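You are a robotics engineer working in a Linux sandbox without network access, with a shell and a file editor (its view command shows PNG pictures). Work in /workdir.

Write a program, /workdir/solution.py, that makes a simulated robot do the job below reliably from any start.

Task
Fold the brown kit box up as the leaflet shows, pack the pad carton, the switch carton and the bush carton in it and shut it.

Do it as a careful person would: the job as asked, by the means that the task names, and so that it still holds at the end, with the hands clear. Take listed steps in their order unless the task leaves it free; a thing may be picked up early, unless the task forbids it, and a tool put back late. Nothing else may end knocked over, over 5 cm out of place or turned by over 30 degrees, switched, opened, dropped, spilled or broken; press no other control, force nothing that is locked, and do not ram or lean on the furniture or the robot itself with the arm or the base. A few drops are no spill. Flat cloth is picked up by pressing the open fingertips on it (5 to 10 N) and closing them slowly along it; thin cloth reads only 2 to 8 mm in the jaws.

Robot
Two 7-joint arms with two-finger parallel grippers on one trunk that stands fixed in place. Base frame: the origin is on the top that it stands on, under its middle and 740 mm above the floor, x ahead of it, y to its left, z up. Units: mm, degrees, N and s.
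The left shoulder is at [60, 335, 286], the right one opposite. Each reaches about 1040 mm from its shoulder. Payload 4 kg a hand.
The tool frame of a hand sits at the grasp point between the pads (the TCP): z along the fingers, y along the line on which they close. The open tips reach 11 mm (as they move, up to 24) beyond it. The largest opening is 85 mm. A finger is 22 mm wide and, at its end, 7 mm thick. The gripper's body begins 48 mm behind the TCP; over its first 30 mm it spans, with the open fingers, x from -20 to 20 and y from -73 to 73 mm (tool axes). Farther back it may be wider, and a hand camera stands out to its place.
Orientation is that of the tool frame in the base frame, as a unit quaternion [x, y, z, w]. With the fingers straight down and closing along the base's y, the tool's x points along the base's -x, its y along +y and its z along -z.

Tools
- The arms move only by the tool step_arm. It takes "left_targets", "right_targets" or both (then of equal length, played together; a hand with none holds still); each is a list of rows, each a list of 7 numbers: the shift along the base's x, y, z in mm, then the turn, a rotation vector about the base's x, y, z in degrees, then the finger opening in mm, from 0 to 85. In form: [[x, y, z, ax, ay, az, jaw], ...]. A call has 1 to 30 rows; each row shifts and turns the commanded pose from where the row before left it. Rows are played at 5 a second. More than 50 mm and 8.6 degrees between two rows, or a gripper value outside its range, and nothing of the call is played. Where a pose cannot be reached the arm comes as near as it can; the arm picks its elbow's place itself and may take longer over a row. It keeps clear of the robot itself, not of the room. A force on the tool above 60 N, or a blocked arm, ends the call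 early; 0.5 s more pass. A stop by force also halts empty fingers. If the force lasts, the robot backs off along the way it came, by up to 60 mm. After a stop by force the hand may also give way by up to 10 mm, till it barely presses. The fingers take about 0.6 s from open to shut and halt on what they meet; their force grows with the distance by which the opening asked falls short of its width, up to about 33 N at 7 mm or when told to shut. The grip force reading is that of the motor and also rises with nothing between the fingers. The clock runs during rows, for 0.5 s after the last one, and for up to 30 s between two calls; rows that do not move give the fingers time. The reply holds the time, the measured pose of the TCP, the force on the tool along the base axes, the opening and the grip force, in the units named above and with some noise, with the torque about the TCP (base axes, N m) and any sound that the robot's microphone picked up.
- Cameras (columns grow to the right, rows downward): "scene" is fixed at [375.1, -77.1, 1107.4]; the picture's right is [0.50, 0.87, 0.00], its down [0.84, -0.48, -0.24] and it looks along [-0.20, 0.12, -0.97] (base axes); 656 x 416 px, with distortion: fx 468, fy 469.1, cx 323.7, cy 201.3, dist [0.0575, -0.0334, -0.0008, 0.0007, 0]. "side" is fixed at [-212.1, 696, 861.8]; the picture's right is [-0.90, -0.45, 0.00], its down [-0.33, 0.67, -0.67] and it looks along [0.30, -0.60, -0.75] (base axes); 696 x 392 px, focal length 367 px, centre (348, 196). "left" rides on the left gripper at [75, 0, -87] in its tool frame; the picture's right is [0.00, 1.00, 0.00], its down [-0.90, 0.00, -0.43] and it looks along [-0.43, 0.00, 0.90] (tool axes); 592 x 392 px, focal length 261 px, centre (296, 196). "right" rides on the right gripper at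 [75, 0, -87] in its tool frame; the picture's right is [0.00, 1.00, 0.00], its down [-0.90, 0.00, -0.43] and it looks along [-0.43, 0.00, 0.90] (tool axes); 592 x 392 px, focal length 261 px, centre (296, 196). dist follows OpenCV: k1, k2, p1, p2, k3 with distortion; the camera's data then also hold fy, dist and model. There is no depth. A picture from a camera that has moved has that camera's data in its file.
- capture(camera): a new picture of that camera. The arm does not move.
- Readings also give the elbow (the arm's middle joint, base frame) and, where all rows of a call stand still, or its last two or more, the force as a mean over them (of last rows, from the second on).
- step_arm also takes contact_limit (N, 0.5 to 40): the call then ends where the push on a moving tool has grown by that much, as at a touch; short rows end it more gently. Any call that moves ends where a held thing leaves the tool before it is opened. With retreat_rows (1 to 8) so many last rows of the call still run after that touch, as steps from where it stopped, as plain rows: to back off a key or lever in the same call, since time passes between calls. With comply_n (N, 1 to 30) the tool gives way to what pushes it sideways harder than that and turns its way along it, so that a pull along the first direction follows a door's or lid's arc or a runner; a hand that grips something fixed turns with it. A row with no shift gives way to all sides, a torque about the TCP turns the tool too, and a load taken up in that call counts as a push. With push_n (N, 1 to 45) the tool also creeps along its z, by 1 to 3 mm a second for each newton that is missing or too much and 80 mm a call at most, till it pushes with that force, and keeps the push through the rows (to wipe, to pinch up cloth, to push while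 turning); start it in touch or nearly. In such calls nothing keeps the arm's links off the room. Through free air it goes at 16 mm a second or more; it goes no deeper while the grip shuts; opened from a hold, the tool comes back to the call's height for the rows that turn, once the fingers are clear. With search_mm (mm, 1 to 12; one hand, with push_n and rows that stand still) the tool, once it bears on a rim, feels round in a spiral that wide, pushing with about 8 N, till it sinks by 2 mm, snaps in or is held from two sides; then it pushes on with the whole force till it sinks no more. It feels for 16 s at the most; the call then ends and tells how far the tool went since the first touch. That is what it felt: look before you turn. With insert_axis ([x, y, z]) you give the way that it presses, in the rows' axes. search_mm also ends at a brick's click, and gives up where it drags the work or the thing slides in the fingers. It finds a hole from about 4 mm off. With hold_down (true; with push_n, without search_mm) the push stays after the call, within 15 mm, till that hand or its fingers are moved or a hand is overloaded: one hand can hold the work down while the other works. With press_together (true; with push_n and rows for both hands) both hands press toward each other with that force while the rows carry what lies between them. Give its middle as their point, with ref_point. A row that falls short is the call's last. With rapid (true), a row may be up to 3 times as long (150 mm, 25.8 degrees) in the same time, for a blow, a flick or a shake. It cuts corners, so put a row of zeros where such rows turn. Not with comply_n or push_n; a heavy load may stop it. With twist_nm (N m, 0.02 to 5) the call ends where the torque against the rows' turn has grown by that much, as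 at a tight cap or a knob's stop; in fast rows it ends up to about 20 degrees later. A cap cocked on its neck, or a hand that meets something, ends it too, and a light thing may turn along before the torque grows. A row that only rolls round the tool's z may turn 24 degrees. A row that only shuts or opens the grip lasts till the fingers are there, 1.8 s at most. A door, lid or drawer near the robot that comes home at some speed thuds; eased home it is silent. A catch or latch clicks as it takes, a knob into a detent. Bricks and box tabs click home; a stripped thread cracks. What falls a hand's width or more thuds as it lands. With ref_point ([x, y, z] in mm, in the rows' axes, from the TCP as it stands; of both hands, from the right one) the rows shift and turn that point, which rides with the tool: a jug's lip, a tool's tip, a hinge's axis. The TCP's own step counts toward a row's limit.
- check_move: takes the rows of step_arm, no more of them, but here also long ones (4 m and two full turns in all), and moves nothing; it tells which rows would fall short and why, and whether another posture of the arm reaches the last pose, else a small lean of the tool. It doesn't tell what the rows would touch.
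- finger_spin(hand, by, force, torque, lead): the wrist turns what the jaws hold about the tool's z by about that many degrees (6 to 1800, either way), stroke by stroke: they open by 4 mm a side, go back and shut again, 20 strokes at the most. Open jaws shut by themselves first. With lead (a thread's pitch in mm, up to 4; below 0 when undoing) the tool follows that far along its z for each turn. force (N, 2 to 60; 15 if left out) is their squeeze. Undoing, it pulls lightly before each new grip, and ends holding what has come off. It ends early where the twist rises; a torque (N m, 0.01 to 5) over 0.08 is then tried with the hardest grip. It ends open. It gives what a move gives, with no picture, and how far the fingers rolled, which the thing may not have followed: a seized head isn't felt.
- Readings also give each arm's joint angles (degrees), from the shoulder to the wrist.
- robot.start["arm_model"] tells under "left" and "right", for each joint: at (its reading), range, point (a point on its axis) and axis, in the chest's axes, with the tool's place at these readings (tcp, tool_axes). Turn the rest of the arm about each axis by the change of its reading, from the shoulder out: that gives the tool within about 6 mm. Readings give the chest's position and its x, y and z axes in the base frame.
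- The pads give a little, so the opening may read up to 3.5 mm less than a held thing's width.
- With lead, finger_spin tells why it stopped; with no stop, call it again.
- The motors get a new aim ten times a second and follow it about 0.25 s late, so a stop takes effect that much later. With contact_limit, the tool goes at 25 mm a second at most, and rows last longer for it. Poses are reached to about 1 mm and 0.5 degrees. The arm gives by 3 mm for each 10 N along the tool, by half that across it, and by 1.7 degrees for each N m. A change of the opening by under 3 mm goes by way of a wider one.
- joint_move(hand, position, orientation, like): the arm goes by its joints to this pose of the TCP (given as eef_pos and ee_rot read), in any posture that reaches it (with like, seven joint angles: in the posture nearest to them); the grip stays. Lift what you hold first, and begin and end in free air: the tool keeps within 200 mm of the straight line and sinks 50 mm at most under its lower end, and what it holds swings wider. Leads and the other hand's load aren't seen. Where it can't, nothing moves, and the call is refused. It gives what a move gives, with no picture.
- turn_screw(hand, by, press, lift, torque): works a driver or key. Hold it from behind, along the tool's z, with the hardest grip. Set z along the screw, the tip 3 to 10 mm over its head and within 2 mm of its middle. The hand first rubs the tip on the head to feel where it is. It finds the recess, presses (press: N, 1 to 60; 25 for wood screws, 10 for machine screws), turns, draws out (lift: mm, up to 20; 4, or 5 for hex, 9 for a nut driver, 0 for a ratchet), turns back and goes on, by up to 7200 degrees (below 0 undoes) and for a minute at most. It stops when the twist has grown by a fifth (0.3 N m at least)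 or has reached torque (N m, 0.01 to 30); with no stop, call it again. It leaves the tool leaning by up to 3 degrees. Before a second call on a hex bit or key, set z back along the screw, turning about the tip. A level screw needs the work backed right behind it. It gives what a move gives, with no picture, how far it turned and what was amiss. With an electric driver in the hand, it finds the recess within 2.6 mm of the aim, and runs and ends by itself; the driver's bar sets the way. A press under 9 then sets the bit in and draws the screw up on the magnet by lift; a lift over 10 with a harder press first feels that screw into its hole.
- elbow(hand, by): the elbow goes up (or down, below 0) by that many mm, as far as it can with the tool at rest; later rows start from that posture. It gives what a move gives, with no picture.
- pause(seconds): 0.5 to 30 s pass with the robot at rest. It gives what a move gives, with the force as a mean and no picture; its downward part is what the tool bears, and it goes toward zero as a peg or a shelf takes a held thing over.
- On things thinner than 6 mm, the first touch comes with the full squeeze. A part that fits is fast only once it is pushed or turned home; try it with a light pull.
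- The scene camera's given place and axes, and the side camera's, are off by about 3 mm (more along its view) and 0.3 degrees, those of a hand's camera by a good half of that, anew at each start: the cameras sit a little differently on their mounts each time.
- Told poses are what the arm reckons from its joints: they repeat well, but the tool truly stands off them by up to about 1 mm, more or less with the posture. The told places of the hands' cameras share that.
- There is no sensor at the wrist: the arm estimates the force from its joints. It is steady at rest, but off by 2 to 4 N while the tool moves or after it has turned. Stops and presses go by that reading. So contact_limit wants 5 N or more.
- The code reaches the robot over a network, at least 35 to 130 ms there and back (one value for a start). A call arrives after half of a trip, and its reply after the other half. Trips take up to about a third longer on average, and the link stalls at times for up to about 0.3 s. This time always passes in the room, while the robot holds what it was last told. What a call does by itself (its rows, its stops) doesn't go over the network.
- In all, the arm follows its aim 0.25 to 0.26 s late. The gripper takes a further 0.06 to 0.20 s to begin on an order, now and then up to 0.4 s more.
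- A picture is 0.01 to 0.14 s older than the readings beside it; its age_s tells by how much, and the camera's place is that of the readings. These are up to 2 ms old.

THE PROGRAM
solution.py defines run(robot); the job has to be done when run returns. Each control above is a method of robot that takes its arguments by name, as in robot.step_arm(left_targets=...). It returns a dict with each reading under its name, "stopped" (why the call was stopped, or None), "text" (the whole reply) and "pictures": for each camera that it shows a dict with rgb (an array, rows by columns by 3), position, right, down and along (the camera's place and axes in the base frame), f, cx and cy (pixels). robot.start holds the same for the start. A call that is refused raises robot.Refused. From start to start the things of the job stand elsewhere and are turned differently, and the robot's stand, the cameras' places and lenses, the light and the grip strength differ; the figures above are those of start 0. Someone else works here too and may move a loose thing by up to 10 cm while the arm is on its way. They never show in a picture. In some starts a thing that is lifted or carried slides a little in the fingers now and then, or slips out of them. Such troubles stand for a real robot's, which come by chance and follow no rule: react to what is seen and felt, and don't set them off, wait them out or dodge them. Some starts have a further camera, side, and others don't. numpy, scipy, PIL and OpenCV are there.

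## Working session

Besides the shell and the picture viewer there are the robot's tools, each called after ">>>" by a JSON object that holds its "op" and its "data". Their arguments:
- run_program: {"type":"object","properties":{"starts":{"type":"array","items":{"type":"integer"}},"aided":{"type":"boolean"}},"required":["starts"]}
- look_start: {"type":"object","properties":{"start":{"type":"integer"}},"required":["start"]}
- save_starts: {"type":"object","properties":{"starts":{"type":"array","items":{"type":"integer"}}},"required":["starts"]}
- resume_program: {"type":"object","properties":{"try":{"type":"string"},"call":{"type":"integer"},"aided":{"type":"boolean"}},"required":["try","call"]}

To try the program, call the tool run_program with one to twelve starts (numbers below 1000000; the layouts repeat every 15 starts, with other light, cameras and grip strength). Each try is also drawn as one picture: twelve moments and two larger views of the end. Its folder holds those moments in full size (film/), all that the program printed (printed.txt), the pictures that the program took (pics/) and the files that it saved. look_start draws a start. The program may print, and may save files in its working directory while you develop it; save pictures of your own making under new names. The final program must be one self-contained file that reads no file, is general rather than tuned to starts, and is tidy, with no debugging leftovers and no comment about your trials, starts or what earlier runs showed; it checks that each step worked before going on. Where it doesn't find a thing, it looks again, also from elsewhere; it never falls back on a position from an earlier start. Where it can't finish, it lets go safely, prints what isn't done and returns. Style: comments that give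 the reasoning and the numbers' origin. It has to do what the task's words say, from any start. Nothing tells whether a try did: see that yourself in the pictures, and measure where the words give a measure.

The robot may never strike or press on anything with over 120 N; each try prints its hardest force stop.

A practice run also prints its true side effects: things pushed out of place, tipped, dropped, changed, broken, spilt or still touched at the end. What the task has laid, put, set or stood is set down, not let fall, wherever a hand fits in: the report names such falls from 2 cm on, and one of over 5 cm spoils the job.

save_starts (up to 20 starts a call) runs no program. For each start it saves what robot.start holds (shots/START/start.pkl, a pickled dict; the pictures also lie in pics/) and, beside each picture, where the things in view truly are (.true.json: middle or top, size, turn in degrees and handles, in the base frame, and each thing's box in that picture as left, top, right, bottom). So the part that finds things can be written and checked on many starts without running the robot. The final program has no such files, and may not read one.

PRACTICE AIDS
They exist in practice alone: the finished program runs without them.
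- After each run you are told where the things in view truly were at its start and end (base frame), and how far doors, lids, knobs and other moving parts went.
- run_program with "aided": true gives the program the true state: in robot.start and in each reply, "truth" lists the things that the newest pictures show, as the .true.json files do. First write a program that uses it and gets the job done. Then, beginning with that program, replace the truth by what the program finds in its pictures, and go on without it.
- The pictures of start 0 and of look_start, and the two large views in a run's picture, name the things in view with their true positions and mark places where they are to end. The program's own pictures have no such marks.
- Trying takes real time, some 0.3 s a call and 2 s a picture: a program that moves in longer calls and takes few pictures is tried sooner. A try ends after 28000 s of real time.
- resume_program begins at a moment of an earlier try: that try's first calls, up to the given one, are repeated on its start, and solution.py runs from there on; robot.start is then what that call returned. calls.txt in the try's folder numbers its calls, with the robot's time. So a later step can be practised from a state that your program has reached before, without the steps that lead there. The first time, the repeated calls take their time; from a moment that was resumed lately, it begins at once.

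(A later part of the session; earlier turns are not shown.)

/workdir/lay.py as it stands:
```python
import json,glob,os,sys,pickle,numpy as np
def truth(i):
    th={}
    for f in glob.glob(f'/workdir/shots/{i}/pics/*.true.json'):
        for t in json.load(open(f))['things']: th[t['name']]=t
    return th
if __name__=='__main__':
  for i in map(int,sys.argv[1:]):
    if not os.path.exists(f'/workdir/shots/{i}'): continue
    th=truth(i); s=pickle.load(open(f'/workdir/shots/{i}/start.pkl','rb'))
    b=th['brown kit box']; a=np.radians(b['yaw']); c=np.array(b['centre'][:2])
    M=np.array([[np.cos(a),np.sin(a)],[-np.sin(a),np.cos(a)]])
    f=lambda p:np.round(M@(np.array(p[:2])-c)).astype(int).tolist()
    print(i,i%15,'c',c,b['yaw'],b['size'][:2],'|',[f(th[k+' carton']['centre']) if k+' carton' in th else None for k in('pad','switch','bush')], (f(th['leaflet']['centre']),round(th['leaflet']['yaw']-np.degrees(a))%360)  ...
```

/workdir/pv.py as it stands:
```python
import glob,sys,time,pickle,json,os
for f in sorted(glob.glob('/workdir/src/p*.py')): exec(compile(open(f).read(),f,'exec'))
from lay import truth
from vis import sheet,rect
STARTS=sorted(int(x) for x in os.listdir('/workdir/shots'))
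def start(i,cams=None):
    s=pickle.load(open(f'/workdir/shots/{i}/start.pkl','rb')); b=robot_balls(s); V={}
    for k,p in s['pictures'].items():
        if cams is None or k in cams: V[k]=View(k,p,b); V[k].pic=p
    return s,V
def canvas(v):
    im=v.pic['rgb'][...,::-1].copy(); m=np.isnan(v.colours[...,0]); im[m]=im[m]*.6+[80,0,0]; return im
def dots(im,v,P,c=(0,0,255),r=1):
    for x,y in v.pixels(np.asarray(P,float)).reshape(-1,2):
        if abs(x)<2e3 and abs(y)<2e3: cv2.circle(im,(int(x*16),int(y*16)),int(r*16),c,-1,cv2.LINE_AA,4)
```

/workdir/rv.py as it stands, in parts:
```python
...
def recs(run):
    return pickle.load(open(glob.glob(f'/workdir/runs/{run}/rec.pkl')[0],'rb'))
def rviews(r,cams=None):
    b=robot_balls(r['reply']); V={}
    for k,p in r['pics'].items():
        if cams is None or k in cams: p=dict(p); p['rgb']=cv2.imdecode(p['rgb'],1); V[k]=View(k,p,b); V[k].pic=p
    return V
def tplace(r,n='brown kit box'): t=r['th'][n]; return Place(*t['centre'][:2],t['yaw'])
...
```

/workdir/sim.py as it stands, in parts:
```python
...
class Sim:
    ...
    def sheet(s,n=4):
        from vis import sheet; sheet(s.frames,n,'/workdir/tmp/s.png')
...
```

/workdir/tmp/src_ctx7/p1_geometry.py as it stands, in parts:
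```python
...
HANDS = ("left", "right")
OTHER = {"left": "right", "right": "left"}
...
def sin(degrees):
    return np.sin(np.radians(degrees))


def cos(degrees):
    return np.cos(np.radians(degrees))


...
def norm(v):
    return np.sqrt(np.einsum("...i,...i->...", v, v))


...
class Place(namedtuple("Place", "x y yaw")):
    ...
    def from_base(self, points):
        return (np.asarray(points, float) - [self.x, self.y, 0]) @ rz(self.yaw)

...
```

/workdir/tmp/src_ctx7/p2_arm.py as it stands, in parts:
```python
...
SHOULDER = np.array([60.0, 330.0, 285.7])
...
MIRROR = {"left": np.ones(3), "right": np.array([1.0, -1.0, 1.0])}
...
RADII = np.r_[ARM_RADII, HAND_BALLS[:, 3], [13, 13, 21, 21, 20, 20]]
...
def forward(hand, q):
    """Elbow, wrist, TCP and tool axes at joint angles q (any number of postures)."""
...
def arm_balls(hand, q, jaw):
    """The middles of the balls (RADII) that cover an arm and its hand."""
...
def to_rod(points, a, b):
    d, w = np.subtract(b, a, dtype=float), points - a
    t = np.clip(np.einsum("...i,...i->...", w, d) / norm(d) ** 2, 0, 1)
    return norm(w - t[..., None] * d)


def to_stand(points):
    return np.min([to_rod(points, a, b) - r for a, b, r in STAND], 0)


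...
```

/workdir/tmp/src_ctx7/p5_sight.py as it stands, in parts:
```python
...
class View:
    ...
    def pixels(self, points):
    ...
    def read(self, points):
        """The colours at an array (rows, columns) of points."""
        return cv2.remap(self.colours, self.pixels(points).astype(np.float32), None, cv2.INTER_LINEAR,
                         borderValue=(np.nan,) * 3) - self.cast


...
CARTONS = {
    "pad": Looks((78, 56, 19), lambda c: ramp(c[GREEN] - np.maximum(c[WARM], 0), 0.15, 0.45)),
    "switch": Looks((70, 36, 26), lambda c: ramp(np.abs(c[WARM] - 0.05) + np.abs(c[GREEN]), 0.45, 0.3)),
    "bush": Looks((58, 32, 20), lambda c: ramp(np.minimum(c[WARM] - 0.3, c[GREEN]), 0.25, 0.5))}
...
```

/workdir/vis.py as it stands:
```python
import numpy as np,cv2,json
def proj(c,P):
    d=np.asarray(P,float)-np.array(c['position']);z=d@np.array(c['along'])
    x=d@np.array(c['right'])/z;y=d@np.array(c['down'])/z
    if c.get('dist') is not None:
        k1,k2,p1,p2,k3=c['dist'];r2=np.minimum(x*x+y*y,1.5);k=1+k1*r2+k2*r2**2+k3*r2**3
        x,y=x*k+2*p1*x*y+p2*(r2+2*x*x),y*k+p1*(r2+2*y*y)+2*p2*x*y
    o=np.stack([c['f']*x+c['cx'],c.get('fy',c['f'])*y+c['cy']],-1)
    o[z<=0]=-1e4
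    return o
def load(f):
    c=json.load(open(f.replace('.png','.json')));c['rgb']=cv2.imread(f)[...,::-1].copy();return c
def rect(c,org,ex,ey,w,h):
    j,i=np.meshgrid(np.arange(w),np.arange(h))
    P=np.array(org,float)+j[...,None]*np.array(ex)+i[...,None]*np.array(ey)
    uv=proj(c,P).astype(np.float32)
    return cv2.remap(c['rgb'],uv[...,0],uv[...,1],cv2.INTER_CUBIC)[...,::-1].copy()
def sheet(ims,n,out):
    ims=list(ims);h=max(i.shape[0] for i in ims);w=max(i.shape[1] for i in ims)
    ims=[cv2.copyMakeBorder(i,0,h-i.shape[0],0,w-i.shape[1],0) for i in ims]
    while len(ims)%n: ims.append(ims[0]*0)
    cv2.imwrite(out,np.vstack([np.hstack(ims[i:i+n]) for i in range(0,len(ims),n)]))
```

>>> {"op": "run_program", "data": {"starts": [75,40,49,36,31,26], "aided": true}}

```text
start 75: the program ran to its end; ended at 1244 s after 744 calls; force stops 0; side effects: none; picture: runs/041_start75/film.png
truly, at the start (base frame, mm): brown kit box middle [52.0, 162.0, 2.0], turned -4.0 degrees; pad carton middle [25.0, -186.0, 10.0], turned 47.0 degrees; brown kit box inside top [52.0, 163.0, 3.0], turned -4.0 degrees; switch carton middle [191.0, -61.0, 13.0], turned 117.0 degrees; bush carton middle [140.0, -169.0, 10.0], turned -41.0 degrees
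truly, at the end (base frame, mm): brown kit box middle [101.0, -147.0, 2.0], turned -58.0 degrees; brown kit box right side middle [153.0, -228.0, 28.0], turned to 89.6 degrees (shut 90.0, open 0.0)
truly, parts that move: brown kit box right side turns from 90 (shut) to 0 (open) degrees: 0 at the start, 0 to 157.7 on the way, 89.6 at the end; brown kit box right front ear turns from 90 (shut) to 0 (open) degrees: -0 at the start, -67.6 to 145.6 on the way, 89.6 at the end; brown kit box right back ear turns from 90 (shut) to 0 (open) degrees: 0 at the start, -67.5 to 150.9 on the way, 89.5 at the end; brown kit box front wall turns from 90 (shut) to 0 (open) degrees: -0 at the start, -0.1 to 90.6 on the way, 89.5 at the end; brown kit box wall top turns from 90 (shut) to 0 (open) degrees: -0 at the start, -0 to 90.5 on the way, 86.9 at the end; brown kit box back wall turns from 90 (shut) to 0 (open) degrees: -0 at the start, -0.2 to 90.5 on the way, 87.7 at the end; brown kit box inner wall turns from 90 (shut) to 0 (open) degrees: -0 at the start, -0 to 126.8 on the way, 92.3 at the end; brown kit box left front ear turns from 90 (shut) to 0 (open) degrees: -0 at the start, -68.1 to 143.7 on the way, 89.6 at the end
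Trying again, as the right arm finds no free way.

start 40: the program ran to its end; ended at 1013 s after 649 calls; force stops 0; side effects: none; picture: runs/041_start40/film.png
truly, at the start (base frame, mm): brown kit box middle [55.0, 159.0, 2.0], turned 3.0 degrees; pad carton middle [79.0, -111.0, 10.0], turned -3.0 degrees; brown kit box inside top [55.0, 161.0, 3.0], turned 3.0 degrees; switch carton middle [156.0, -178.0, 13.0], turned -178.0 degrees; bush carton middle [215.0, -42.0, 10.0], turned -39.0 degrees; brown kit box right back ear middle [172.0, 278.0, 2.0], turned to 0.0 degrees (shut 90.0, open 0.0); brown kit box right lid wing middle [156.0, 390.0, 2.0], turned to 0.0 degrees (shut 90.0, open 0.0); brown kit box right side middle [178.0, 166.0, 2.0], turned to 0.0 degrees (shut 90.0, open 0.0); brown kit box right front ear middle [184.0, 54.0, 2.0], turned to -0.0 degrees (shut 90.0, open 0.0)
truly, at the end (base frame, mm): brown kit box middle [113.0, -119.0, 2.0], turned -59.0 degrees; brown kit box back wall middle [188.0, -74.0, 28.0], turned to 87.7 degrees (shut 90.0, open 0.0); brown kit box lid middle [119.0, -115.0, 53.0], turned to 93.3 degrees (shut 90.0, open 0.0); brown kit box right side middle [162.0, -202.0, 28.0], turned to 89.7 degrees (shut 90.0, open 0.0); brown kit box left side middle [63.0, -36.0, 28.0], turned to 89.5 degrees (shut 90.0, open 0.0); brown kit box wall top middle [41.0, -162.0, 55.0], turned to 88.6 degrees (shut 90.0, open 0.0); brown kit box lid flap middle [48.0, -158.0, 30.0], turned to 86.5 degrees (shut 90.0, open 0.0); brown kit box inner wall middle [44.0, -160.0, 29.0], turned to 90.6 degrees (shut 90.0, open 0.0)
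truly, parts that move: brown kit box right back ear turns from 90 (shut) to 0 (open) degrees: 0 at the start, -65.8 to 150.5 on the way, 89.5 at the end; brown kit box right lid wing turns from 90 (shut) to 0 (open) degrees: 0 at the start, -0.7 to 164.8 on the way, 95.5 at the end; brown kit box right side turns from 90 (shut) to 0 (open) degrees: 0 at the start, 0 to 157.1 on the way, 89.7 at the end; brown kit box right front ear turns from 90 (shut) to 0 (open) degrees: -0 at the start, -65.9 to 147.1 on the way, 89.6 at the end; brown kit box back wall turns from 90 (shut) to 0 (open) degrees: -0 at the start, -0.2 to 90.5 on the way, 87.7 at the end; brown kit box left side turns from 90 (shut) to 0 (open) degrees: 0 at the start, 0 to 157.9 on the way, 89.5 at the end; brown kit box left back ear turns from 90 (shut) to 0 (open) degrees: 0 at the start, -68.2 to 149.2 on the way, 89.5 at the end; brown kit box front wall turns from 90 (shut) to 0 (open) degrees: -0 at the start, -0.1 to 90.6 on the way, 89.5 at the end

start 49: the program ran to its end; ended at 819 s after 550 calls; force stops 0; side effects: none; picture: runs/041_start49/film.png
truly, at the start (base frame, mm): brown kit box middle [264.0, 379.0, 2.0], turned 112.0 degrees; pad carton middle [474.0, 504.0, 10.0], turned 115.0 degrees; brown kit box inside top [263.0, 378.0, 3.0], turned 112.0 degrees; switch carton middle [526.0, 617.0, 13.0], turned 127.0 degrees; bush carton middle [427.0, 650.0, 10.0], turned -18.0 degrees; leaflet middle [483.0, 125.0, 133.0], turned -148.0 degrees; brown kit box right front ear middle [322.0, 536.0, 2.0], turned to -0.0 degrees (shut 90.0, open 0.0); brown kit box inner wall middle [424.0, 445.0, 2.0], turned to -0.0 degrees (shut 90.0, open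 0.0); brown kit box wall top middle [397.0, 434.0, 2.0], turned to -0.0 degrees (shut 90.0, open 0.0); brown kit box front wall middle [369.0, 422.0, 2.0], turned to -0.0 degrees (shut 90.0, open 0.0); brown kit box right side middle [218.0, 493.0, 2.0], turned to 0.0 degrees (shut 90.0, open 0.0); brown kit box left front ear middle [415.0, 308.0, 2.0], turned to -0.0 degrees (shut 90.0, open 0.0); brown kit box left side middle [311.0, 265.0, 2.0], turned to 0.0 degrees (shut 90.0, open 0.0); brown kit box left back ear middle [207.0, 223.0, 2.0], turned to 0.0 degrees (shut 90.0, open 0.0); brown kit box right back ear middle [114.0, 450.0, 2.0], turned to 0.0 degrees (shut 90.0, open 0.0); brown kit box back wall middle [160.0, 336.0, 2.0], turned to -0.0 degrees (shut 90.0, open 0.0)
truly, at the end (base frame, mm): brown kit box inside top [256.0, 377.0, 3.0], turned 16.0 degrees; leaflet middle [483.0, 125.0, 133.0], turned -148.0 degrees; brown kit box right back ear middle [297.0, 474.0, 28.0], turned to 89.5 degrees (shut 90.0, open 0.0); brown kit box right lid wing middle [342.0, 405.0, 32.0], turned to 95.2 degrees (shut 90.0, open 0.0); brown kit box right side middle [349.0, 403.0, 28.0], turned to 89.7 degrees (shut 90.0, open 0.0); brown kit box back wall middle [232.0, 459.0, 28.0], turned to 87.7 degrees (shut 90.0, open 0.0); brown kit box lid middle [255.0, 382.0, 53.0], turned to 93.6 degrees (shut 90.0, open 0.0); brown kit box right front ear middle [345.0, 314.0, 28.0], turned to 89.6 degrees (shut 90.0, open 0.0); brown kit box wall top middle [280.0, 295.0, 55.0], turned to 87.5 degrees (shut 90.0, open 0.0); brown kit box lid flap middle [278.0, 303.0, 29.0], turned to 86.1 degrees (shut 90.0, open 0.0); brown kit box inner wall middle [279.0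, 299.0, 29.0], turned to 91.7 degrees (shut 90.0, open 0.0); brown kit box front wall middle [281.0, 292.0, 28.0], turned to 89.5 degrees (shut 90.0, open 0.0); brown kit box left lid wing middle [168.0, 353.0, 32.0], turned to 93.2 degrees (shut 90.0, open 0.0); brown kit box left side middle [164.0, 348.0, 28.0], turned to 89.7 degrees (shut 90.0, open 0.0)
truly, parts that move: brown kit box right front ear turns from 90 (shut) to 0 (open) degrees: -0 at the start, -61.9 to 146.9 on the way, 89.6 at the end; brown kit box inner wall turns from 90 (shut) to 0 (open) degrees: -0 at the start, -0 to 125.6 on the way, 91.7 at the end; brown kit box wall top turns from 90 (shut) to 0 (open) degrees: -0 at the start, -0 to 91 on the way, 87.5 at the end; brown kit box front wall turns from 90 (shut) to 0 (open) degrees: -0 at the start, -0.1 to 90.6 on the way, 89.5 at the end; brown kit box right side turns from 90 (shut) to 0 (open) degrees: 0 at the start, 0 to 155.9 on the way, 89.7 at the end; brown kit box left front ear turns from 90 (shut) to 0 (open) degrees: -0 at the start, -68.8 to 143.6 on the way, 89.6 at the end; brown kit box left side turns from 90 (shut) to 0 (open) degrees: 0 at the start, 0 to 158 on the way, 89.7 at the end; brown kit box left back ear turns from 90 (shut) to 0 (open) degrees: 0 at the start, -68.8 to 150.8 on the way, 89.5 at the end

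start 36: the program ran to its end; ended at 987 s after 665 calls; force stops 0; side effects: none; picture: runs/041_start36/film.png
truly, at the start (base frame, mm): brown kit box middle [269.0, 377.0, 2.0], turned 132.0 degrees; pad carton middle [588.0, 507.0, 10.0], turned -103.0 degrees; brown kit box inside top [268.0, 376.0, 3.0], turned 132.0 degrees; switch carton middle [375.0, 617.0, 13.0], turned 118.0 degrees; bush carton middle [484.0, 543.0, 10.0], turned -132.0 degrees; leaflet middle [380.0, 61.0, 133.0], turned -147.0 degrees; brown kit box inner wall middle [397.0, 493.0, 2.0], turned to -0.0 degrees (shut 90.0, open 0.0); brown kit box wall top middle [375.0, 473.0, 2.0], turned to -0.0 degrees (shut 90.0, open 0.0); brown kit box front wall middle [353.0, 453.0, 2.0], turned to -0.0 degrees (shut 90.0, open 0.0); brown kit box right front ear middle [270.0, 544.0, 2.0], turned to -0.0 degrees (shut 90.0, open 0.0); brown kit box left back ear middle [268.0, 210.0, 2.0], turned to 0.0 degrees (shut 90.0, open 0.0); brown kit box left front ear middle [435.0, 361.0, 2.0], turned to -0.0 degrees (shut 90.0, open 0.0); brown kit box left lid wing middle [178.0, 143.0, 2.0], turned to 0.0 degrees (shut 90.0, open 0.0); brown kit box right side middle [187.0, 469.0, 2.0], turned to 0.0 degrees (shut 90.0, open 0.0); brown kit box left side middle [352.0, 286.0, 2.0], turned to 0.0 degrees (shut 90.0, open 0.0); brown kit box back wall middle [185.0, 301.0, 2.0], turned to -0.0 degrees (shut 90.0, open 0.0)
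truly, at the end (base frame, mm): brown kit box middle [370.0, 404.0, 2.0], turned -9.0 degrees; leaflet middle [380.0, 61.0, 133.0], turned -147.0 degrees; brown kit box lid middle [371.0, 411.0, 53.0], turned to 93.1 degrees (shut 90.0, open 0.0); brown kit box back wall middle [383.0, 491.0, 28.0], turned to 87.7 degrees (shut 90.0, open 0.0); brown kit box right back ear middle [449.0, 477.0, 28.0], turned to 89.5 degrees (shut 90.0, open 0.0); brown kit box right lid wing middle [460.0, 395.0, 33.0], turned to 95.6 degrees (shut 90.0, open 0.0); brown kit box left lid wing middle [281.0, 422.0, 33.0], turned to 93.2 degrees (shut 90.0, open 0.0); brown kit box right side middle [465.0, 390.0, 28.0], turned to 89.8 degrees (shut 90.0, open 0.0); brown kit box left side middle [274.0, 419.0, 28.0], turned to 89.4 degrees (shut 90.0, open 0.0); brown kit box wall top middle [357.0, 322.0, 55.0], turned to 87.4 degrees (shut 90.0, open 0.0); brown kit box lid flap middle [359.0, 330.0, 30.0], turned to 86.7 degrees (shut 90.0, open 0.0); brown kit box inner wall middle [358.0, 326.0, 29.0], turned to 91.8 degrees (shut 90.0, open 0.0); brown kit box front wall middle [357.0, 319.0, 28.0], turned to 89.5 degrees (shut 90.0, open 0.0)
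truly, parts that move: brown kit box inner wall turns from 90 (shut) to 0 (open) degrees: -0 at the start, -0 to 124.8 on the way, 91.8 at the end; brown kit box wall top turns from 90 (shut) to 0 (open) degrees: -0 at the start, -0 to 90.8 on the way, 87.4 at the end; brown kit box front wall turns from 90 (shut) to 0 (open) degrees: -0 at the start, -0.1 to 90.6 on the way, 89.5 at the end; brown kit box right front ear turns from 90 (shut) to 0 (open) degrees: -0 at the start, -65.4 to 145.5 on the way, 89.6 at the end; brown kit box left back ear turns from 90 (shut) to 0 (open) degrees: 0 at the start, -51.3 to 151.3 on the way, 89.5 at the end; brown kit box left front ear turns from 90 (shut) to 0 (open) degrees: -0 at the start, -51.3 to 146.5 on the way, 89.6 at the end; brown kit box left lid wing turns from 90 (shut) to 0 (open) degrees: 0 at the start, 0 to 160.8 on the way, 93.2 at the end; brown kit box right side turns from 90 (shut) to 0 (open) degrees: 0 at the start, 0 to 157 on the way, 89.8 at the end
Trying again, as the arms can't reach the work.

start 31: the simulator could not run this start; take another

start 26: the program ran to its end; ended at 800 s after 550 calls; force stops 2, the hardest at 60 N; side effects: none; picture: runs/041_start26/film.png
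truly, at the start (base frame, mm): brown kit box middle [314.0, 388.0, 2.0], turned 108.0 degrees; pad carton middle [601.0, 575.0, 10.0], turned 160.0 degrees; brown kit box inside top [312.0, 387.0, 3.0], turned 108.0 degrees; switch carton middle [396.0, 738.0, 13.0], turned -76.0 degrees; bush carton middle [430.0, 632.0, 10.0], turned -24.0 degrees; leaflet middle [502.0, 101.0, 133.0], turned -133.0 degrees; brown kit box right front ear middle [383.0, 540.0, 2.0], turned to -0.0 degrees (shut 90.0, open 0.0); brown kit box wall top middle [450.0, 432.0, 2.0], turned to -0.0 degrees (shut 90.0, open 0.0); brown kit box front wall middle [422.0, 423.0, 2.0], turned to -0.0 degrees (shut 90.0, open 0.0); brown kit box inner wall middle [478.0, 441.0, 2.0], turned to -0.0 degrees (shut 90.0, open 0.0); brown kit box right side middle [276.0, 505.0, 2.0], turned to 0.0 degrees (shut 90.0, open 0.0); brown kit box left front ear middle [459.0, 306.0, 2.0], turned to -0.0 degrees (shut 90.0, open 0.0); brown kit box right back ear middle [169.0, 470.0, 2.0], turned to 0.0 degrees (shut 90.0, open 0.0); brown kit box back wall middle [206.0, 353.0, 2.0], turned to -0.0 degrees (shut 90.0, open 0.0); brown kit box left side middle [352.0, 271.0, 2.0], turned to 0.0 degrees (shut 90.0, open 0.0); brown kit box left back ear middle [245.0, 236.0, 2.0], turned to 0.0 degrees (shut 90.0, open 0.0)
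truly, at the end (base frame, mm): brown kit box inside top [250.0, 322.0, 3.0], turned 20.0 degrees; leaflet middle [502.0, 101.0, 133.0], turned -133.0 degrees; brown kit box right side middle [341.0, 353.0, 28.0], turned to 89.6 degrees (shut 90.0, open 0.0); brown kit box back wall middle [221.0, 403.0, 28.0], turned to 87.7 degrees (shut 90.0, open 0.0); brown kit box lid middle [248.0, 327.0, 53.0], turned to 93.4 degrees (shut 90.0, open 0.0); brown kit box wall top middle [279.0, 242.0, 55.0], turned to 89.2 degrees (shut 90.0, open 0.0); brown kit box front wall middle [280.0, 238.0, 28.0], turned to 89.5 degrees (shut 90.0, open 0.0); brown kit box inner wall middle [277.0, 245.0, 29.0], turned to 90.1 degrees (shut 90.0, open 0.0); brown kit box lid flap middle [276.0, 249.0, 29.0], turned to 86.4 degrees (shut 90.0, open 0.0); brown kit box left side middle [159.0, 288.0, 28.0], turned to 89.5 degrees (shut 90.0, open 0.0)
truly, parts that move: brown kit box right front ear turns from 90 (shut) to 0 (open) degrees: -0 at the start, -65 to 145.6 on the way, 89.6 at the end; brown kit box wall top turns from 90 (shut) to 0 (open) degrees: -0 at the start, -0 to 92.5 on the way, 89.2 at the end; brown kit box front wall turns from 90 (shut) to 0 (open) degrees: -0 at the start, -0.1 to 90.6 on the way, 89.5 at the end; brown kit box inner wall turns from 90 (shut) to 0 (open) degrees: -0 at the start, -0 to 126.7 on the way, 90.1 at the end; brown kit box right side turns from 90 (shut) to 0 (open) degrees: 0 at the start, 0 to 156.9 on the way, 89.6 at the end; brown kit box left front ear turns from 90 (shut) to 0 (open) degrees: -0 at the start, -69.5 to 144.7 on the way, 89.6 at the end; brown kit box right back ear turns from 90 (shut) to 0 (open) degrees: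 0 at the start, -65 to 149.3 on the way, 89.5 at the end; brown kit box back wall turns from 90 (shut) to 0 (open) degrees: -0 at the start, -0.1 to 90.5 on the way, 87.7 at the end
Trying again, as the left hand was stopped.
Trying again, as the left hand was stopped.
```

```bash
cd /workdir; ./an 041; sed 's/, /,/g' runs/041_start26/log.txt | grep -B1 -A1 RETRY; sed 's/, /,/g' runs/041_start75/log.txt | tail -8
```

```text
start26 side #52 risi bush#87 [-9,-12 | #140 frwa at [-2,-7,-2] at [-3,-8,-2] at [-3,-8,-2] box [8,1,-2] | #215 M [252,334,381] | #298 lewi box [4,0,-2] | #351 bawa {#368 row 6 (right hand):  passed its limit at 60 N (the readings } | #368 RETRY the left hand was stopped | #375 bawa {#390 row 6 (right hand):  passed its limit at 60 N (the readings } | #390 RETRY the left hand was stopped (ERR bush [6,-2,-178] ) | #504 li li=93 fl=86 g90 | DONE t800
start36 side #53 M [470,407,469] | #203 frwa at [2,-7,1] at [2,-7,1] at [2,-7,1] box [6,3,1] | #280 M [399,379,390] | #383 lewi box [-5,-3,-4] box [-4,-3,-4] | #587 M [357,399,361] | #603 RETRY the arms can't reach the work | #603 M [371,407,351] | #617 li li=93 fl=87 g88 | DONE t987
start40 side #58 M [224,-99,2] | #295 M [122,-119,302] | #599 li li=93 fl=86 g89 | DONE t1013
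start49 side #164 frwa at [2,-7,2] at [2,-7,2] at [2,-7,2] box [6,5,2] | #243 M [270,373,396] | #489 M [256,379,376] | #505 li li=94 fl=86 g88 | DONE t819
start75 side #58 M [217,-89,4] HOPOFF | #301 M [111,-149,303] | #351 lebaea REFUSED REFUSED REFUSED REFUSED REFUSED | #367 RETRY the right arm finds no free way | #699 li li=93 fl=87 g90 | DONE t1244
#351 t524 bawa [253,333,19] l6 h99 1.0 {#368 row 6 (right hand):  passed its limit at 60 N (the readings }
#368 RETRY the left hand was stopped
#375 t553 bawa [250,330,20] l6 h99 1.0 {#390 row 6 (right hand):  passed its limit at 60 N (the readings }
#390 RETRY the left hand was stopped (ERR bush [6,-2,-178] )
#397 t572 bawa [250,330,20] l6 h99 1.0 -> bawa=24 g24 | top F[7,2,-2] -> ribaea=90 bawa=90 lebaea=90 li=12 -> ribaea=86 bawa=39 lebaea=87 li=-0 g38
#446 t795 riwi [110,-147,-58] r16 h27 1.0 -> riwi=21 g22 | top F[2,0,4] -> riwi=162 -> riwi=95 g94
#483 t844 fl [107,-146,-57] r8 h30 1.0 -> fl=21 g22 | top F[1,6,5] -> fl=108 -> fl=62 g60
#520 t896 bawa [105,-145,-57] r6 h99 0.6 -> bawa=24 g24 | top F[1,0,-1] -> bawa=90 ribaea=90 li=13 -> bawa=39 ribaea=87 li=-0 g40
#558 t965 pa [104,-145,-57]  (bush#563 [-4,9,1] ) (ERR bush [-6,10,4] ) C pad l [-84,-175,-42] C pad l [105,-140,32] | put 5 F[1,-1,0]
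#618 t1056 sw [104,-143,-58]  (bush#618 [5,-9,-2] ) C switch l [-84,-175,-21] C switch l [136,-188,-148]
#657 t1107 bu [104,-144,-58]  C bush l [-159,-250,-127] C bush l [76,-94,-148]
#699 t1166 li [103,-144,-58] r2 h4 0.5 | wings F[2,1,2] -> bawa=90 ribaea=90 li=53 | stop F[1,2,0] -> li=64 | flap F[1,-2,0] -> bawa=87 li=68 fl=106 | down F[1,-1,3] -> li=81 | in F[1,4,2] | shut F[1,-1,3] -> li=93 fl=87 g90
DONE t1244
```

```bash
cd /workdir && ls runs/041_start26 runs/041_start26/film; sed -n '355,372p;385,392p' runs/041_start26/calls.txt | cut -c1-260; cat rv.py ov.py; sed 's/, /,/g' runs/041_start75/log.txt | grep -A1 REFUSED;  sed 's/, /,/g' runs/041_start75/log.txt | grep HOPOFF
```

```text
runs/041_start26:
calls.txt
film
film.png
log.txt
pics
printed.txt
rec.pkl
solution.py

runs/041_start26/film:
00_0s.png
01_97s.png
02_155s.png
03_294s.png
04_390s.png
05_487s.png
06_553s.png
07_601s.png
08_648s.png
09_685s.png
10_718s.png
11_800s.png
355 531.5 s capture
356 531.7 s capture
357 531.8 s capture
358 534.0 s step_arm
359 535.8 s step_arm
360 540.3 s joint_move
361 543.0 s joint_move
362 544.0 s step_arm
363 544.1 s capture
364 544.2 s capture
365 544.3 s capture
366 544.4 s capture
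367 546.6 s step_arm
368 548.2 s step_arm
369 550.0 s step_arm
370 551.4 s step_arm
371 553.0 s step_arm
372 553.0 s capture
385 563.2 s capture
386 563.3 s capture
387 563.4 s capture
388 563.5 s capture
389 566.0 s step_arm
390 567.6 s step_arm
391 569.2 s step_arm
392 570.6 s step_arm
# recorded perception calls
from pv import *
def recs(run):
    return pickle.load(open(glob.glob(f'/workdir/runs/{run}/rec.pkl')[0],'rb'))
def rviews(r,cams=None):
    b=robot_balls(r['reply']); V={}
    for k,p in r['pics'].items():
        if cams is None or k in cams: p=dict(p); p['rgb']=cv2.imdecode(p['rgb'],1); V[k]=View(k,p,b); V[k].pic=p
    return V
def tplace(r,n='brown kit box'): t=r['th'][n]; return Place(*t['centre'][:2],t['yaw'])
def tangles(r): return {k:v['now'] for k,v in r['th'].items() if 'now' in v and k in PANELS}
if __name__=='__main__':
    R=recs(sys.argv[1]); ims=[]; k=float(sys.argv[3])
    for a in sys.argv[4:]:
        n,cams=a.split(':'); r=min(R,key=lambda r:abs(r['n']-int(n)))
        for c in cams.split(','):
            if c in r['pics']: im=cv2.resize(cv2.imdecode(r['pics'][c]['rgb'],1)[...,::-1],None,fx=k,fy=k,interpolation=cv2.INTER_AREA); cv2.putText(im,f"{r['n']} {c}",(3,14),0,.5,(255,0,255),1); ims.append(im)
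    sheet(ims,int(sys.argv[2]),'/workdir/tmp/a.jpg')
# overlay: ov.py scale run:n:cam,cam[:name=angle] ...
from rv import *
ims=[];k=float(sys.argv[1])
for a in sys.argv[2:]:
    run,n,cams,*ex=a.split(':'); R=recs(run); r=min(R,key=lambda r:abs(r['n']-int(n))); V=rviews(r); M=Cameras(list(V)); P=tplace(r); A={**r['angles'],**tangles(r)}
    RM=Room(*map(Place._make,json.load(open('tmp/rooms.json'))[str(int(run.split('start')[1])%15)])); P=M.fit([s for v in V.values() for s in box_sightings(v,RM,P,A)],P)
    for e in ex: A[e.split('=')[0]]=float(e.split('=')[1])
    for c in cams.split(','):
        v=M.correct(V[c]); im=cv2.resize(canvas(v),None,fx=k,fy=k,interpolation=cv2.INTER_CUBIC)
        for s,col in zip(box_sightings(v,RM,P,A),((0,0,255),(255,0,255),(0,255,0))):
            for x,y in (v.pixels(P.to_base(s.points))+.5)*k-.5:
                if abs(x)<3e3 and abs(y)<3e3: cv2.circle(im,(int(x),int(y)),1,col,-1)
        ims.append(im)
sheet(ims,min(len(ims),3 if k<.9 else 2),'tmp/a.jpg')
#351 t630 lebaea [109,-149,-57] r9 h99 0.4 REFUSED right [1,36,-60,123,33,53,-139] [40,43,-55,107,30,56,-74] [96,55,-4,79,-156,-65,33] REFUSED right [22,38,-54,115,29,53,-104] [40,43,-55,107,30,56,-74] [96,55,-4,79,-156,-65,33] REFUSED right [22,38,-54,115,29,53,-104] [40,43,-55,107,30,56,-74] [96,55,-4,79,-156,-65,33] REFUSED right [22,38,-54,115,29,53,-104] [40,43,-55,107,30,56,-74] [96,55,-4,79,-156,-65,33] REFUSED right [22,38,-54,115,29,53,-104] [40,43,-55,107,30,56,-74] [96,55,-4,79,-156,-65,33]
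#367 RETRY the right arm finds no free way
#58 MOVE [50,163,-4] [217,-89,4] HOPOFF left [157,-58,23,50,-160,-76,7] [132,-27,104,52,-78,100,-134] [56,15,2,68,1,47,-86] C pad l [-84,-150,318] C switch l [-159,-250,341] C bush l [-209,-350,229]
```

```bash
cd /workdir && ./py rv.py 041_start26 3 0.9 366:left,right,side 374:left,right,side; ./py - <<'EOF'
from rv import *
R=recs('041_start26')
for r in R:
    if 345<r['n']<420: print(r['n'],r['kind'],[np.round(r['reply'][h+'_wrist_force']).tolist() for h in HANDS],np.round(r['reply']['right_eef_pos']),np.round(r['reply']['right_joint angles']),r['reply']['right_width'],r['reply']['right_finger_force'])
EOF
```

```text
351 gauge [[2.0, 1.0, -2.0], [-1.0, -5.0, 23.0]] [198. 494.  28.] [ 58.  76. -39.  53.  14.  23.  42.] 0.0 33.4
351 box [[2.0, 1.0, -2.0], [-1.0, -5.0, 23.0]] [198. 494.  28.] [ 58.  76. -39.  53.  14.  23.  42.] 0.0 33.4
351 carton [[2.0, 1.0, -2.0], [-1.0, -5.0, 23.0]] [198. 494.  28.] [ 58.  76. -39.  53.  14.  23.  42.] 0.0 33.4
351 carton [[2.0, 1.0, -2.0], [-1.0, -5.0, 23.0]] [198. 494.  28.] [ 58.  76. -39.  53.  14.  23.  42.] 0.0 33.4
351 carton [[2.0, 1.0, -2.0], [-1.0, -5.0, 23.0]] [198. 494.  28.] [ 58.  76. -39.  53.  14.  23.  42.] 0.0 33.4
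357 box [[1.0, 2.0, -2.0], [-2.0, 4.0, -0.0]] [263. 304. 104.] [ 43.  56. -44.  77.  28.  39.  25.] 0.0 32.7
366 box [[7.0, 6.0, -0.0], [-5.0, -4.0, 34.0]] [259. 300.  28.] [ 44.  61. -39.  82.  32.  28.  24.] 0.0 33.1
375 box [[6.0, 4.0, -4.0], [-2.0, 1.0, 0.0]] [259. 300. 111.] [ 42.  54. -44.  80.  28.  37.  25.] 0.0 33.3
375 carton [[6.0, 4.0, -4.0], [-2.0, 1.0, 0.0]] [259. 300. 111.] [ 42.  54. -44.  80.  28.  37.  25.] 0.0 33.3
375 carton [[6.0, 4.0, -4.0], [-2.0, 1.0, 0.0]] [259. 300. 111.] [ 42.  54. -44.  80.  28.  37.  25.] 0.0 33.3
375 carton [[6.0, 4.0, -4.0], [-2.0, 1.0, 0.0]] [259. 300. 111.] [ 42.  54. -44.  80.  28.  37.  25.] 0.0 33.3
380 box [[6.0, 4.0, -4.0], [-3.0, 0.0, -2.0]] [260. 302. 104.] [ 43.  56. -43.  78.  28.  39.  25.] 0.0 32.4
388 box [[8.0, 5.0, -2.0], [-4.0, -4.0, 33.0]] [260. 300.  29.] [ 44.  61. -38.  82.  31.  28.  24.] 0.0 33.0
397 box [[4.0, 3.0, -3.0], [-3.0, 1.0, -2.0]] [259. 300. 112.] [ 42.  54. -43.  80.  27.  37.  26.] 0.0 32.9
397 carton [[4.0, 3.0, -3.0], [-3.0, 1.0, -2.0]] [259. 300. 112.] [ 42.  54. -43.  80.  27.  37.  26.] 0.0 32.9
397 carton [[4.0, 3.0, -3.0], [-3.0, 1.0, -2.0]] [259. 300. 112.] [ 42.  54. -43.  80.  27.  37.  26.] 0.0 32.9
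397 carton [[4.0, 3.0, -3.0], [-3.0, 1.0, -2.0]] [259. 300. 112.] [ 42.  54. -43.  80.  27.  37.  26.] 0.0 32.9
402 box [[4.0, 3.0, -2.0], [-3.0, -0.0, 1.0]] [260. 302. 105.] [ 43.  56. -43.  78.  27.  39.  26.] 0.0 32.6
410 box [[8.0, 5.0, -2.0], [-6.0, -5.0, 34.0]] [260. 300.  29.] [ 44.  61. -38.  82.  30.  28.  26.] 0.0 33.1
```

View /workdir/tmp/a.jpg

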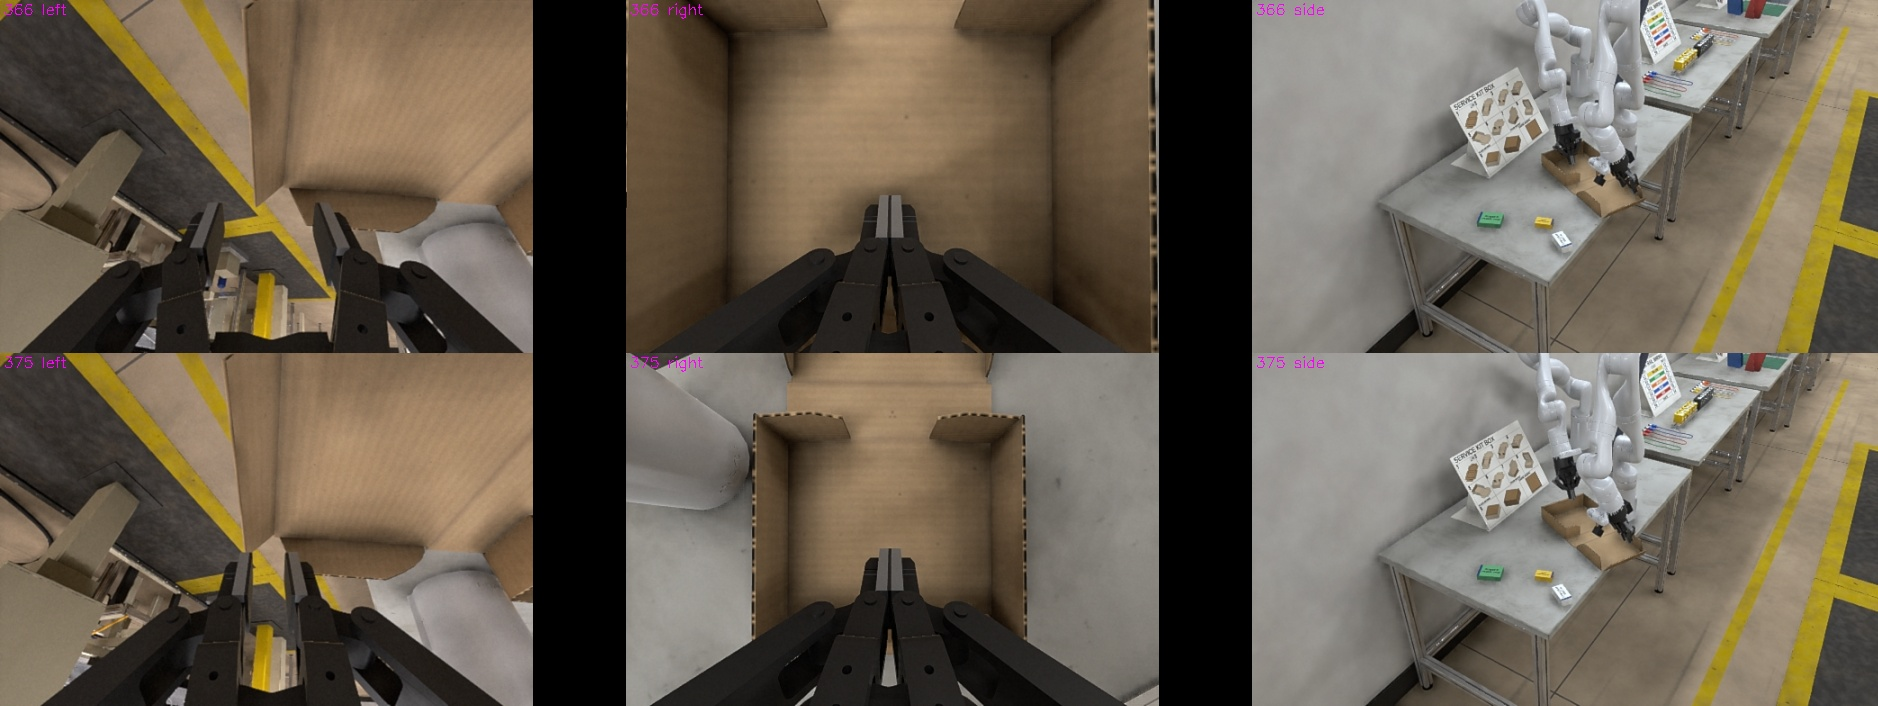

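```bash
cd /workdir && grep -h -o 'REFUSED [a-z]* \[[^]]*\] \[[^]]*\] \[[^]]*\]\|HOPOFF [a-z]* \[[^]]*\] \[[^]]*\] \[[^]]*\]' runs/*/log.txt | sort -u > tmp/ref.txt; ./py - <<'EOF'
from pv import *
for l in open('tmp/ref.txt'):
    k,h=l.split()[:2]; a,b,o=[np.array(eval(x),float) for x in re.findall(r'\[.*?\]',l)]
    if k=='HOPOFF': a,b=b,a
    B=arm_balls(h,b,0.); O=arm_balls(OTHER[h],o,0.); d=cdist(B,O)-RADII-RADII[:,None]; st=to_stand(B)-RADII; st[:2]=999
    up=to_rod(B[9:],SHOULDER*MIRROR[h],B[4])-50-RADII[9:]
    print(k,h,b.astype(int),'other %.0f'%d.min(),np.unravel_index(d.argmin(),d.shape),'stand %.0f'%st.min(),st.argmin(),B[st.argmin()].round(),'upper %.0f'%up.min(),forward(h,b)[2].round())
EOF
```

```text
HOPOFF left [ 157  -58   23   50 -160  -76    7] other 111 (np.int64(15), np.int64(12)) stand 144 2 [260. 407. 419.] upper 233 [327. 137. 871.]
REFUSED right [ 40  43 -55 107  30  56 -74] other 24 (np.int64(8), np.int64(2)) stand 36 19 [111.  46. 102.] upper 217 [115.  43. 112.]
REFUSED right [145 -47  36  40  23  81 -63] other 303 (np.int64(0), np.int64(8)) stand 144 2 [ 215. -430.  458.] upper 229 [ 410. -133.  859.]
REFUSED right [152 -65  36  39  50  74 -84] other 307 (np.int64(0), np.int64(8)) stand 145 2 [ 265. -431.  392.] upper 234 [ 673. -179.  723.]
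REFUSED right [ 40  43 -55 107  30  56 -74] other 24 (np.int64(8), np.int64(2)) stand 36 19 [111.  46. 102.] upper 217 [115.  43. 112.]
REFUSED right [ 58  39 -59  20  38  33 -55] other 42 (np.int64(1), np.int64(17)) stand 143 2 [ 150. -199.  482.] upper 263 [281. 433. 843.]
REFUSED right [ 98  23 -30  20  -2  88  21] other 274 (np.int64(11), np.int64(4)) stand -46 12 [-107.   78.  845.] upper 223 [-224.  187.  726.]
REFUSED right [ 107   17    6   46  -12   39 -136] other 289 (np.int64(15), np.int64(2)) stand -16 8 [-36.  62. 831.] upper 261 [-133.  350.  769.]
REFUSED right [ 98  23 -30  20  -2  88  21] other 274 (np.int64(11), np.int64(4)) stand -46 12 [-107.   78.  845.] upper 223 [-224.  187.  726.]
REFUSED right [ 107   17    6   46  -12   39 -136] other 289 (np.int64(15), np.int64(2)) stand -16 8 [-36.  62. 831.] upper 261 [-133.  350.  769.]
REFUSED right [ 107   17    6   46  -12   39 -136] other 289 (np.int64(15), np.int64(2)) stand -16 8 [-36.  62. 831.] upper 261 [-133.  350.  769.]
REFUSED right [102  11  -1  61   4  60  11] other 183 (np.int64(22), np.int64(2)) stand -6 8 [-25.  39. 796.] upper 247 [-59. 267. 589.]
REFUSED right [102  11  -1  61   4  60  11] other 183 (np.int64(22), np.int64(2)) stand -6 8 [-25.  39. 796.] upper 247 [-59. 267. 589.]
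```

```bash
cd /workdir && for s in 040_start23 040_start29; do sed 's/, /,/g' runs/$s/log.txt | grep -B1 -A1 RETRY; done; grep -l "left the tool" runs/0[34]*/log.txt; grep -h -o "| put [-0-9]*" runs/03[6-9]*/log.txt runs/04*/log.txt | sort | uniq -c;  grep -h -o "(\(pad\|bush\|switch\)#[0-9]* \[[^]]*\]" runs/03[6-9]*/log.txt runs/04*/log.txt | awk -F'[][,]' '{if ($2*$2+$3*$3>400) print}' | tr '\n' ' '
```

```text
#473 t779 sw [139,124,-107]  C switch l [126,71,-17] {#485 row 18 (left hand): the held thing left the tool; the comma }
#491 RETRY the switch carton didn't get to its place
#491 t805 sw [139,124,-107]  C switch l [125,70,-17]
--
#535 MOVE [138,124,-107] [179,105,243]
#535 RETRY the left arm finds no free way
#547 MOVE [139,124,-107] [185,105,243]
#280 MOVE [463,390,113] [407,343,393] C switch l [676,415,112] | put 14 F[-1,1,0] | put 14 F[-1,0,0]
#311 RETRY the switch carton didn't get to its place
#311 MOVE [463,389,113] [415,351,391] (pad#311 [0,9,-6] ) (bush#311 [-8,20,168] ) C switch l [658,539,111] -> risi=90
--
#505 t777 pa [411,343,28]  C pad l [406,341,-62] {#521 row 10 (left hand): the held thing left the tool; the comma }
#527 RETRY the pad carton didn't get to its place
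#527 t801 pa [409,338,28]  C pad l [406,340,-62]
--
#571 t851 bu [409,339,28]  C bush l [358,315,-62] {#582 row 17 (left hand): the held thing left the tool; the comma }
#588 RETRY the bush carton didn't get to its place
#588 t872 bu [409,338,28]  C bush l [357,314,-62] | put 3 F[-1,-1,3]
runs/040_start23/log.txt
runs/040_start29/log.txt
      2 | put 14
      1 | put 3
      1 | put 5
      1 | put 6
(bush#357 [33, -42, 0] (bush#311 [-8, 20, 168] 
```

```bash
cd /workdir && ./py - <<'EOF'
from rv import *
for run,n0,n1,name in(('040_start23',473,492,'switch'),('040_start29',505,528,'pad'),('040_start29',571,589,'bush'),('040_start29',280,312,'switch')):
    R=recs(run)
    for r in R:
        if n0<r['n']<n1 and r['kind']=='carton' and r['args']==(name,):
            t=r['th'][name+' carton']; print(run,r['n'],name,t['centre'],tplace(r).from_base(t['centre']).round(),t['yaw'],t.get('tilt'),name+' carton' in r['fresh'])
EOF
sed -n '482,487p' runs/040_start23/calls.txt; sed -n '518,522p;579,583p' runs/040_start29/calls.txt
```

```text
040_start23 481 switch [184.0, -125.0, 13.0] [224. 115.  13.] -37.0 0 True
040_start23 491 switch [170.0, -38.0, 13.0] [145.  76.  13.] -21.0 0 True
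040_start29 510 pad [479.0, 727.0, 10.0] [243. 309.  10.] -17.0 0 True
040_start29 517 pad [479.0, 727.0, 10.0] [243. 309.  10.] -17.0 0 True
040_start29 527 pad [496.0, 680.0, 10.0] [236. 259.  10.] -21.0 0 True
040_start29 578 bush [581.0, 659.0, 10.0] [302. 201.  10.] -94.0 0 True
040_start29 588 bush [521.0, 509.0, 10.0] [178.  97.  10.] -77.0 0 True
040_start29 285 switch [357.0, 697.0, 13.0] [325. -23.  13.] 111.0 0 True
040_start29 294 switch [357.0, 697.0, 13.0] [325. -23.  13.] 111.0 0 True
040_start29 311 switch [356.0, 696.0, 13.0] [324. -21.  13.] 111.0 0 True
482 794.3 s step_arm
483 796.5 s step_arm
484 798.2 s step_arm
485 802.5 s step_arm
486 804.3 s step_arm
487 805.4 s step_arm
518 791.4 s step_arm
519 793.5 s step_arm
520 795.3 s step_arm
521 797.7 s step_arm
522 799.3 s step_arm
579 861.4 s step_arm
580 863.6 s step_arm
581 865.3 s step_arm
582 869.3 s step_arm
583 871.0 s step_arm
```

```bash
cd /workdir && cat > tmp/drop.py <<'EOF'
import mujoco,numpy as np,collections
from scipy.spatial.transform import Rotation as Ro
S=dict(pad=(78,56,19),switch=(70,36,26),bush=(58,32,20)); SL=dict(pad=-2,switch=55,bush=-57)
def b(p,s,e='0 0 0'): return '<geom type="box" pos="%g %g %g" size="%g %g %g" euler="%s"/>'%(*np.array(p)/1e3,*np.array(s)/2e3,e)
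W=b((0,0,1.5),(193,173,3))+b((96.5,0,27),(3,169,54))+b((-96.5,0,27),(3,169,54))+b((0,-83,28),(193,10,56))+b((67,83,27),(59,3,52))+b((-67,83,27),(59,3,52))+b((0,87+108*.777,108*.63),(190,216,3),'39 0 0')
rng=np.random.default_rng(0)
for k,n in enumerate(S):
    names=list(S)[:k+1]
    m=mujoco.MjModel.from_xml_string('<mujoco><option timestep=".001"/><default><geom friction=".55" solref=".006 1" density="700"/></default><worldbody><geom type="plane" size="1 1 1"/>'+W+''.join('<body><freejoint/>'+b((0,0,0),S[x])+'</body>' for x in names)+'</worldbody></mujoco>')
    C=collections.Counter()
    for t in range(400):
        d=mujoco.MjData(m)
        for j,x in enumerate(names): d.qpos[7*j:7*j+7]=[SL[x]/1e3,.003,(3+S[x][2]/2)/1e3,.707,0,0,.707]
        a=np.radians(rng.uniform(150,390)); r=rng.uniform(0,200); u=np.array([np.cos(a),np.sin(a)]); yaw=np.radians(90+rng.normal(0,r/6))
        d.qpos[-7:]=[*(([SL[n],3]+r*u)/1e3),(68+S[n][2]/2)/1e3,np.cos(yaw/2),0,0,np.sin(yaw/2)]; d.qvel[-6:-4]=-.1*u
        mujoco.mj_step(m,d,900); p=d.qpos[-7:-4]*1e3; R=Ro.from_quat(np.roll(d.qpos[-4:],-1)).as_matrix(); up=np.abs(R[2])
        where='in' if abs(p[0])<96 and abs(p[1])<83 else 'out'; low=p[2]-up@S[n]/2
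        lie=['end','side','flat' if R[2,2]>0 else 'flipped'][up.argmax()] if up.max()>.99 else 'skew' if up.min()>.2 else 'lean%s'%'LWH'[up.argmin()]+'%d'%(np.degrees(np.arccos(up[2]))//30*30)
        C[where+' '+lie+' high'*int(low>10)]+=1
    print(n,C.most_common())
EOF
./py tmp/drop.py
```

```text
pad [('in flat', 130), ('out flat', 114), ('out flipped', 44), ('in flipped', 29), ('out leanW30', 16), ('in leanW30', 16), ('in flat high', 15), ('out flat high', 7), ('out side', 6), ('in side', 5), ('out skew', 5), ('in leanL30', 4), ('out leanL30', 3), ('out end', 2), ('out leanW60', 2), ('in end', 1), ('out leanL0', 1)]
switch [('out flat', 106), ('in flat', 77), ('in side', 57), ('in flat high', 42), ('out side', 36), ('out flipped', 20), ('in leanW30 high', 11), ('out flat high', 10), ('in skew', 8), ('in flipped', 6), ('out leanW30', 5), ('in leanW30', 3), ('in skew high', 3), ('in leanW0 high', 3), ('in leanL30', 3), ('in end', 2), ('out leanL30', 2), ('in leanW60 high', 2), ('in leanH60', 1), ('out leanH60', 1), ('in leanW0', 1), ('out end', 1)]
bush [('out flat', 124), ('in flat', 64), ('in flat high', 56), ('out side', 23), ('in flipped', 21), ('out flipped', 20), ('in side', 16), ('in leanW30', 12), ('out flat high', 10), ('in end', 10), ('in leanL0 high', 9), ('in leanL30', 7), ('in leanW30 high', 6), ('out end', 5), ('in leanW0 high', 3), ('in leanH60 high', 3), ('in leanL60 high', 2), ('in skew high', 2), ('in skew', 2), ('out leanW30', 1), ('out skew', 1), ('in leanW60 high', 1), ('in side high', 1), ('out leanW0', 1)]
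```

```bash
cd /workdir && ./py - <<'EOF'
from rv import *
ims=[]
for run in('041_start49','041_start40'):
    R=recs(run)
    for n in CARTONS:
        c=[]
        for r in R:
            if n+' carton' in r['fresh'] and r['kind']=='carton' and r['args']==(n,):
                p=np.array(r['th'][n+' carton']['centre'])
                for k,v in rviews(r,('left','right')).items():
                    x,y=v.pixels(p); d=norm(p-v.position)
                    if 50<x<540 and 50<y<340 and d<420 and not np.isnan(v.read(p[None,None])).any(): c.append(((v.position-p)[2]/d+d/900,d,int(x),int(y),v.pic['rgb']))
        for _,d,x,y,im in sorted(c,key=lambda c:c[0])[:2]+sorted(c,key=lambda c:c[1])[:1]:
            h=int(261*65/d); ims.append(cv2.resize(cv2.getRectSubPix(im,(2*h,2*h),(x,y))[...,::-1],(200,200),interpolation=cv2.INTER_CUBIC))
sheet(ims,6,'tmp/a.jpg')
EOF
```

```text
(no output)
```

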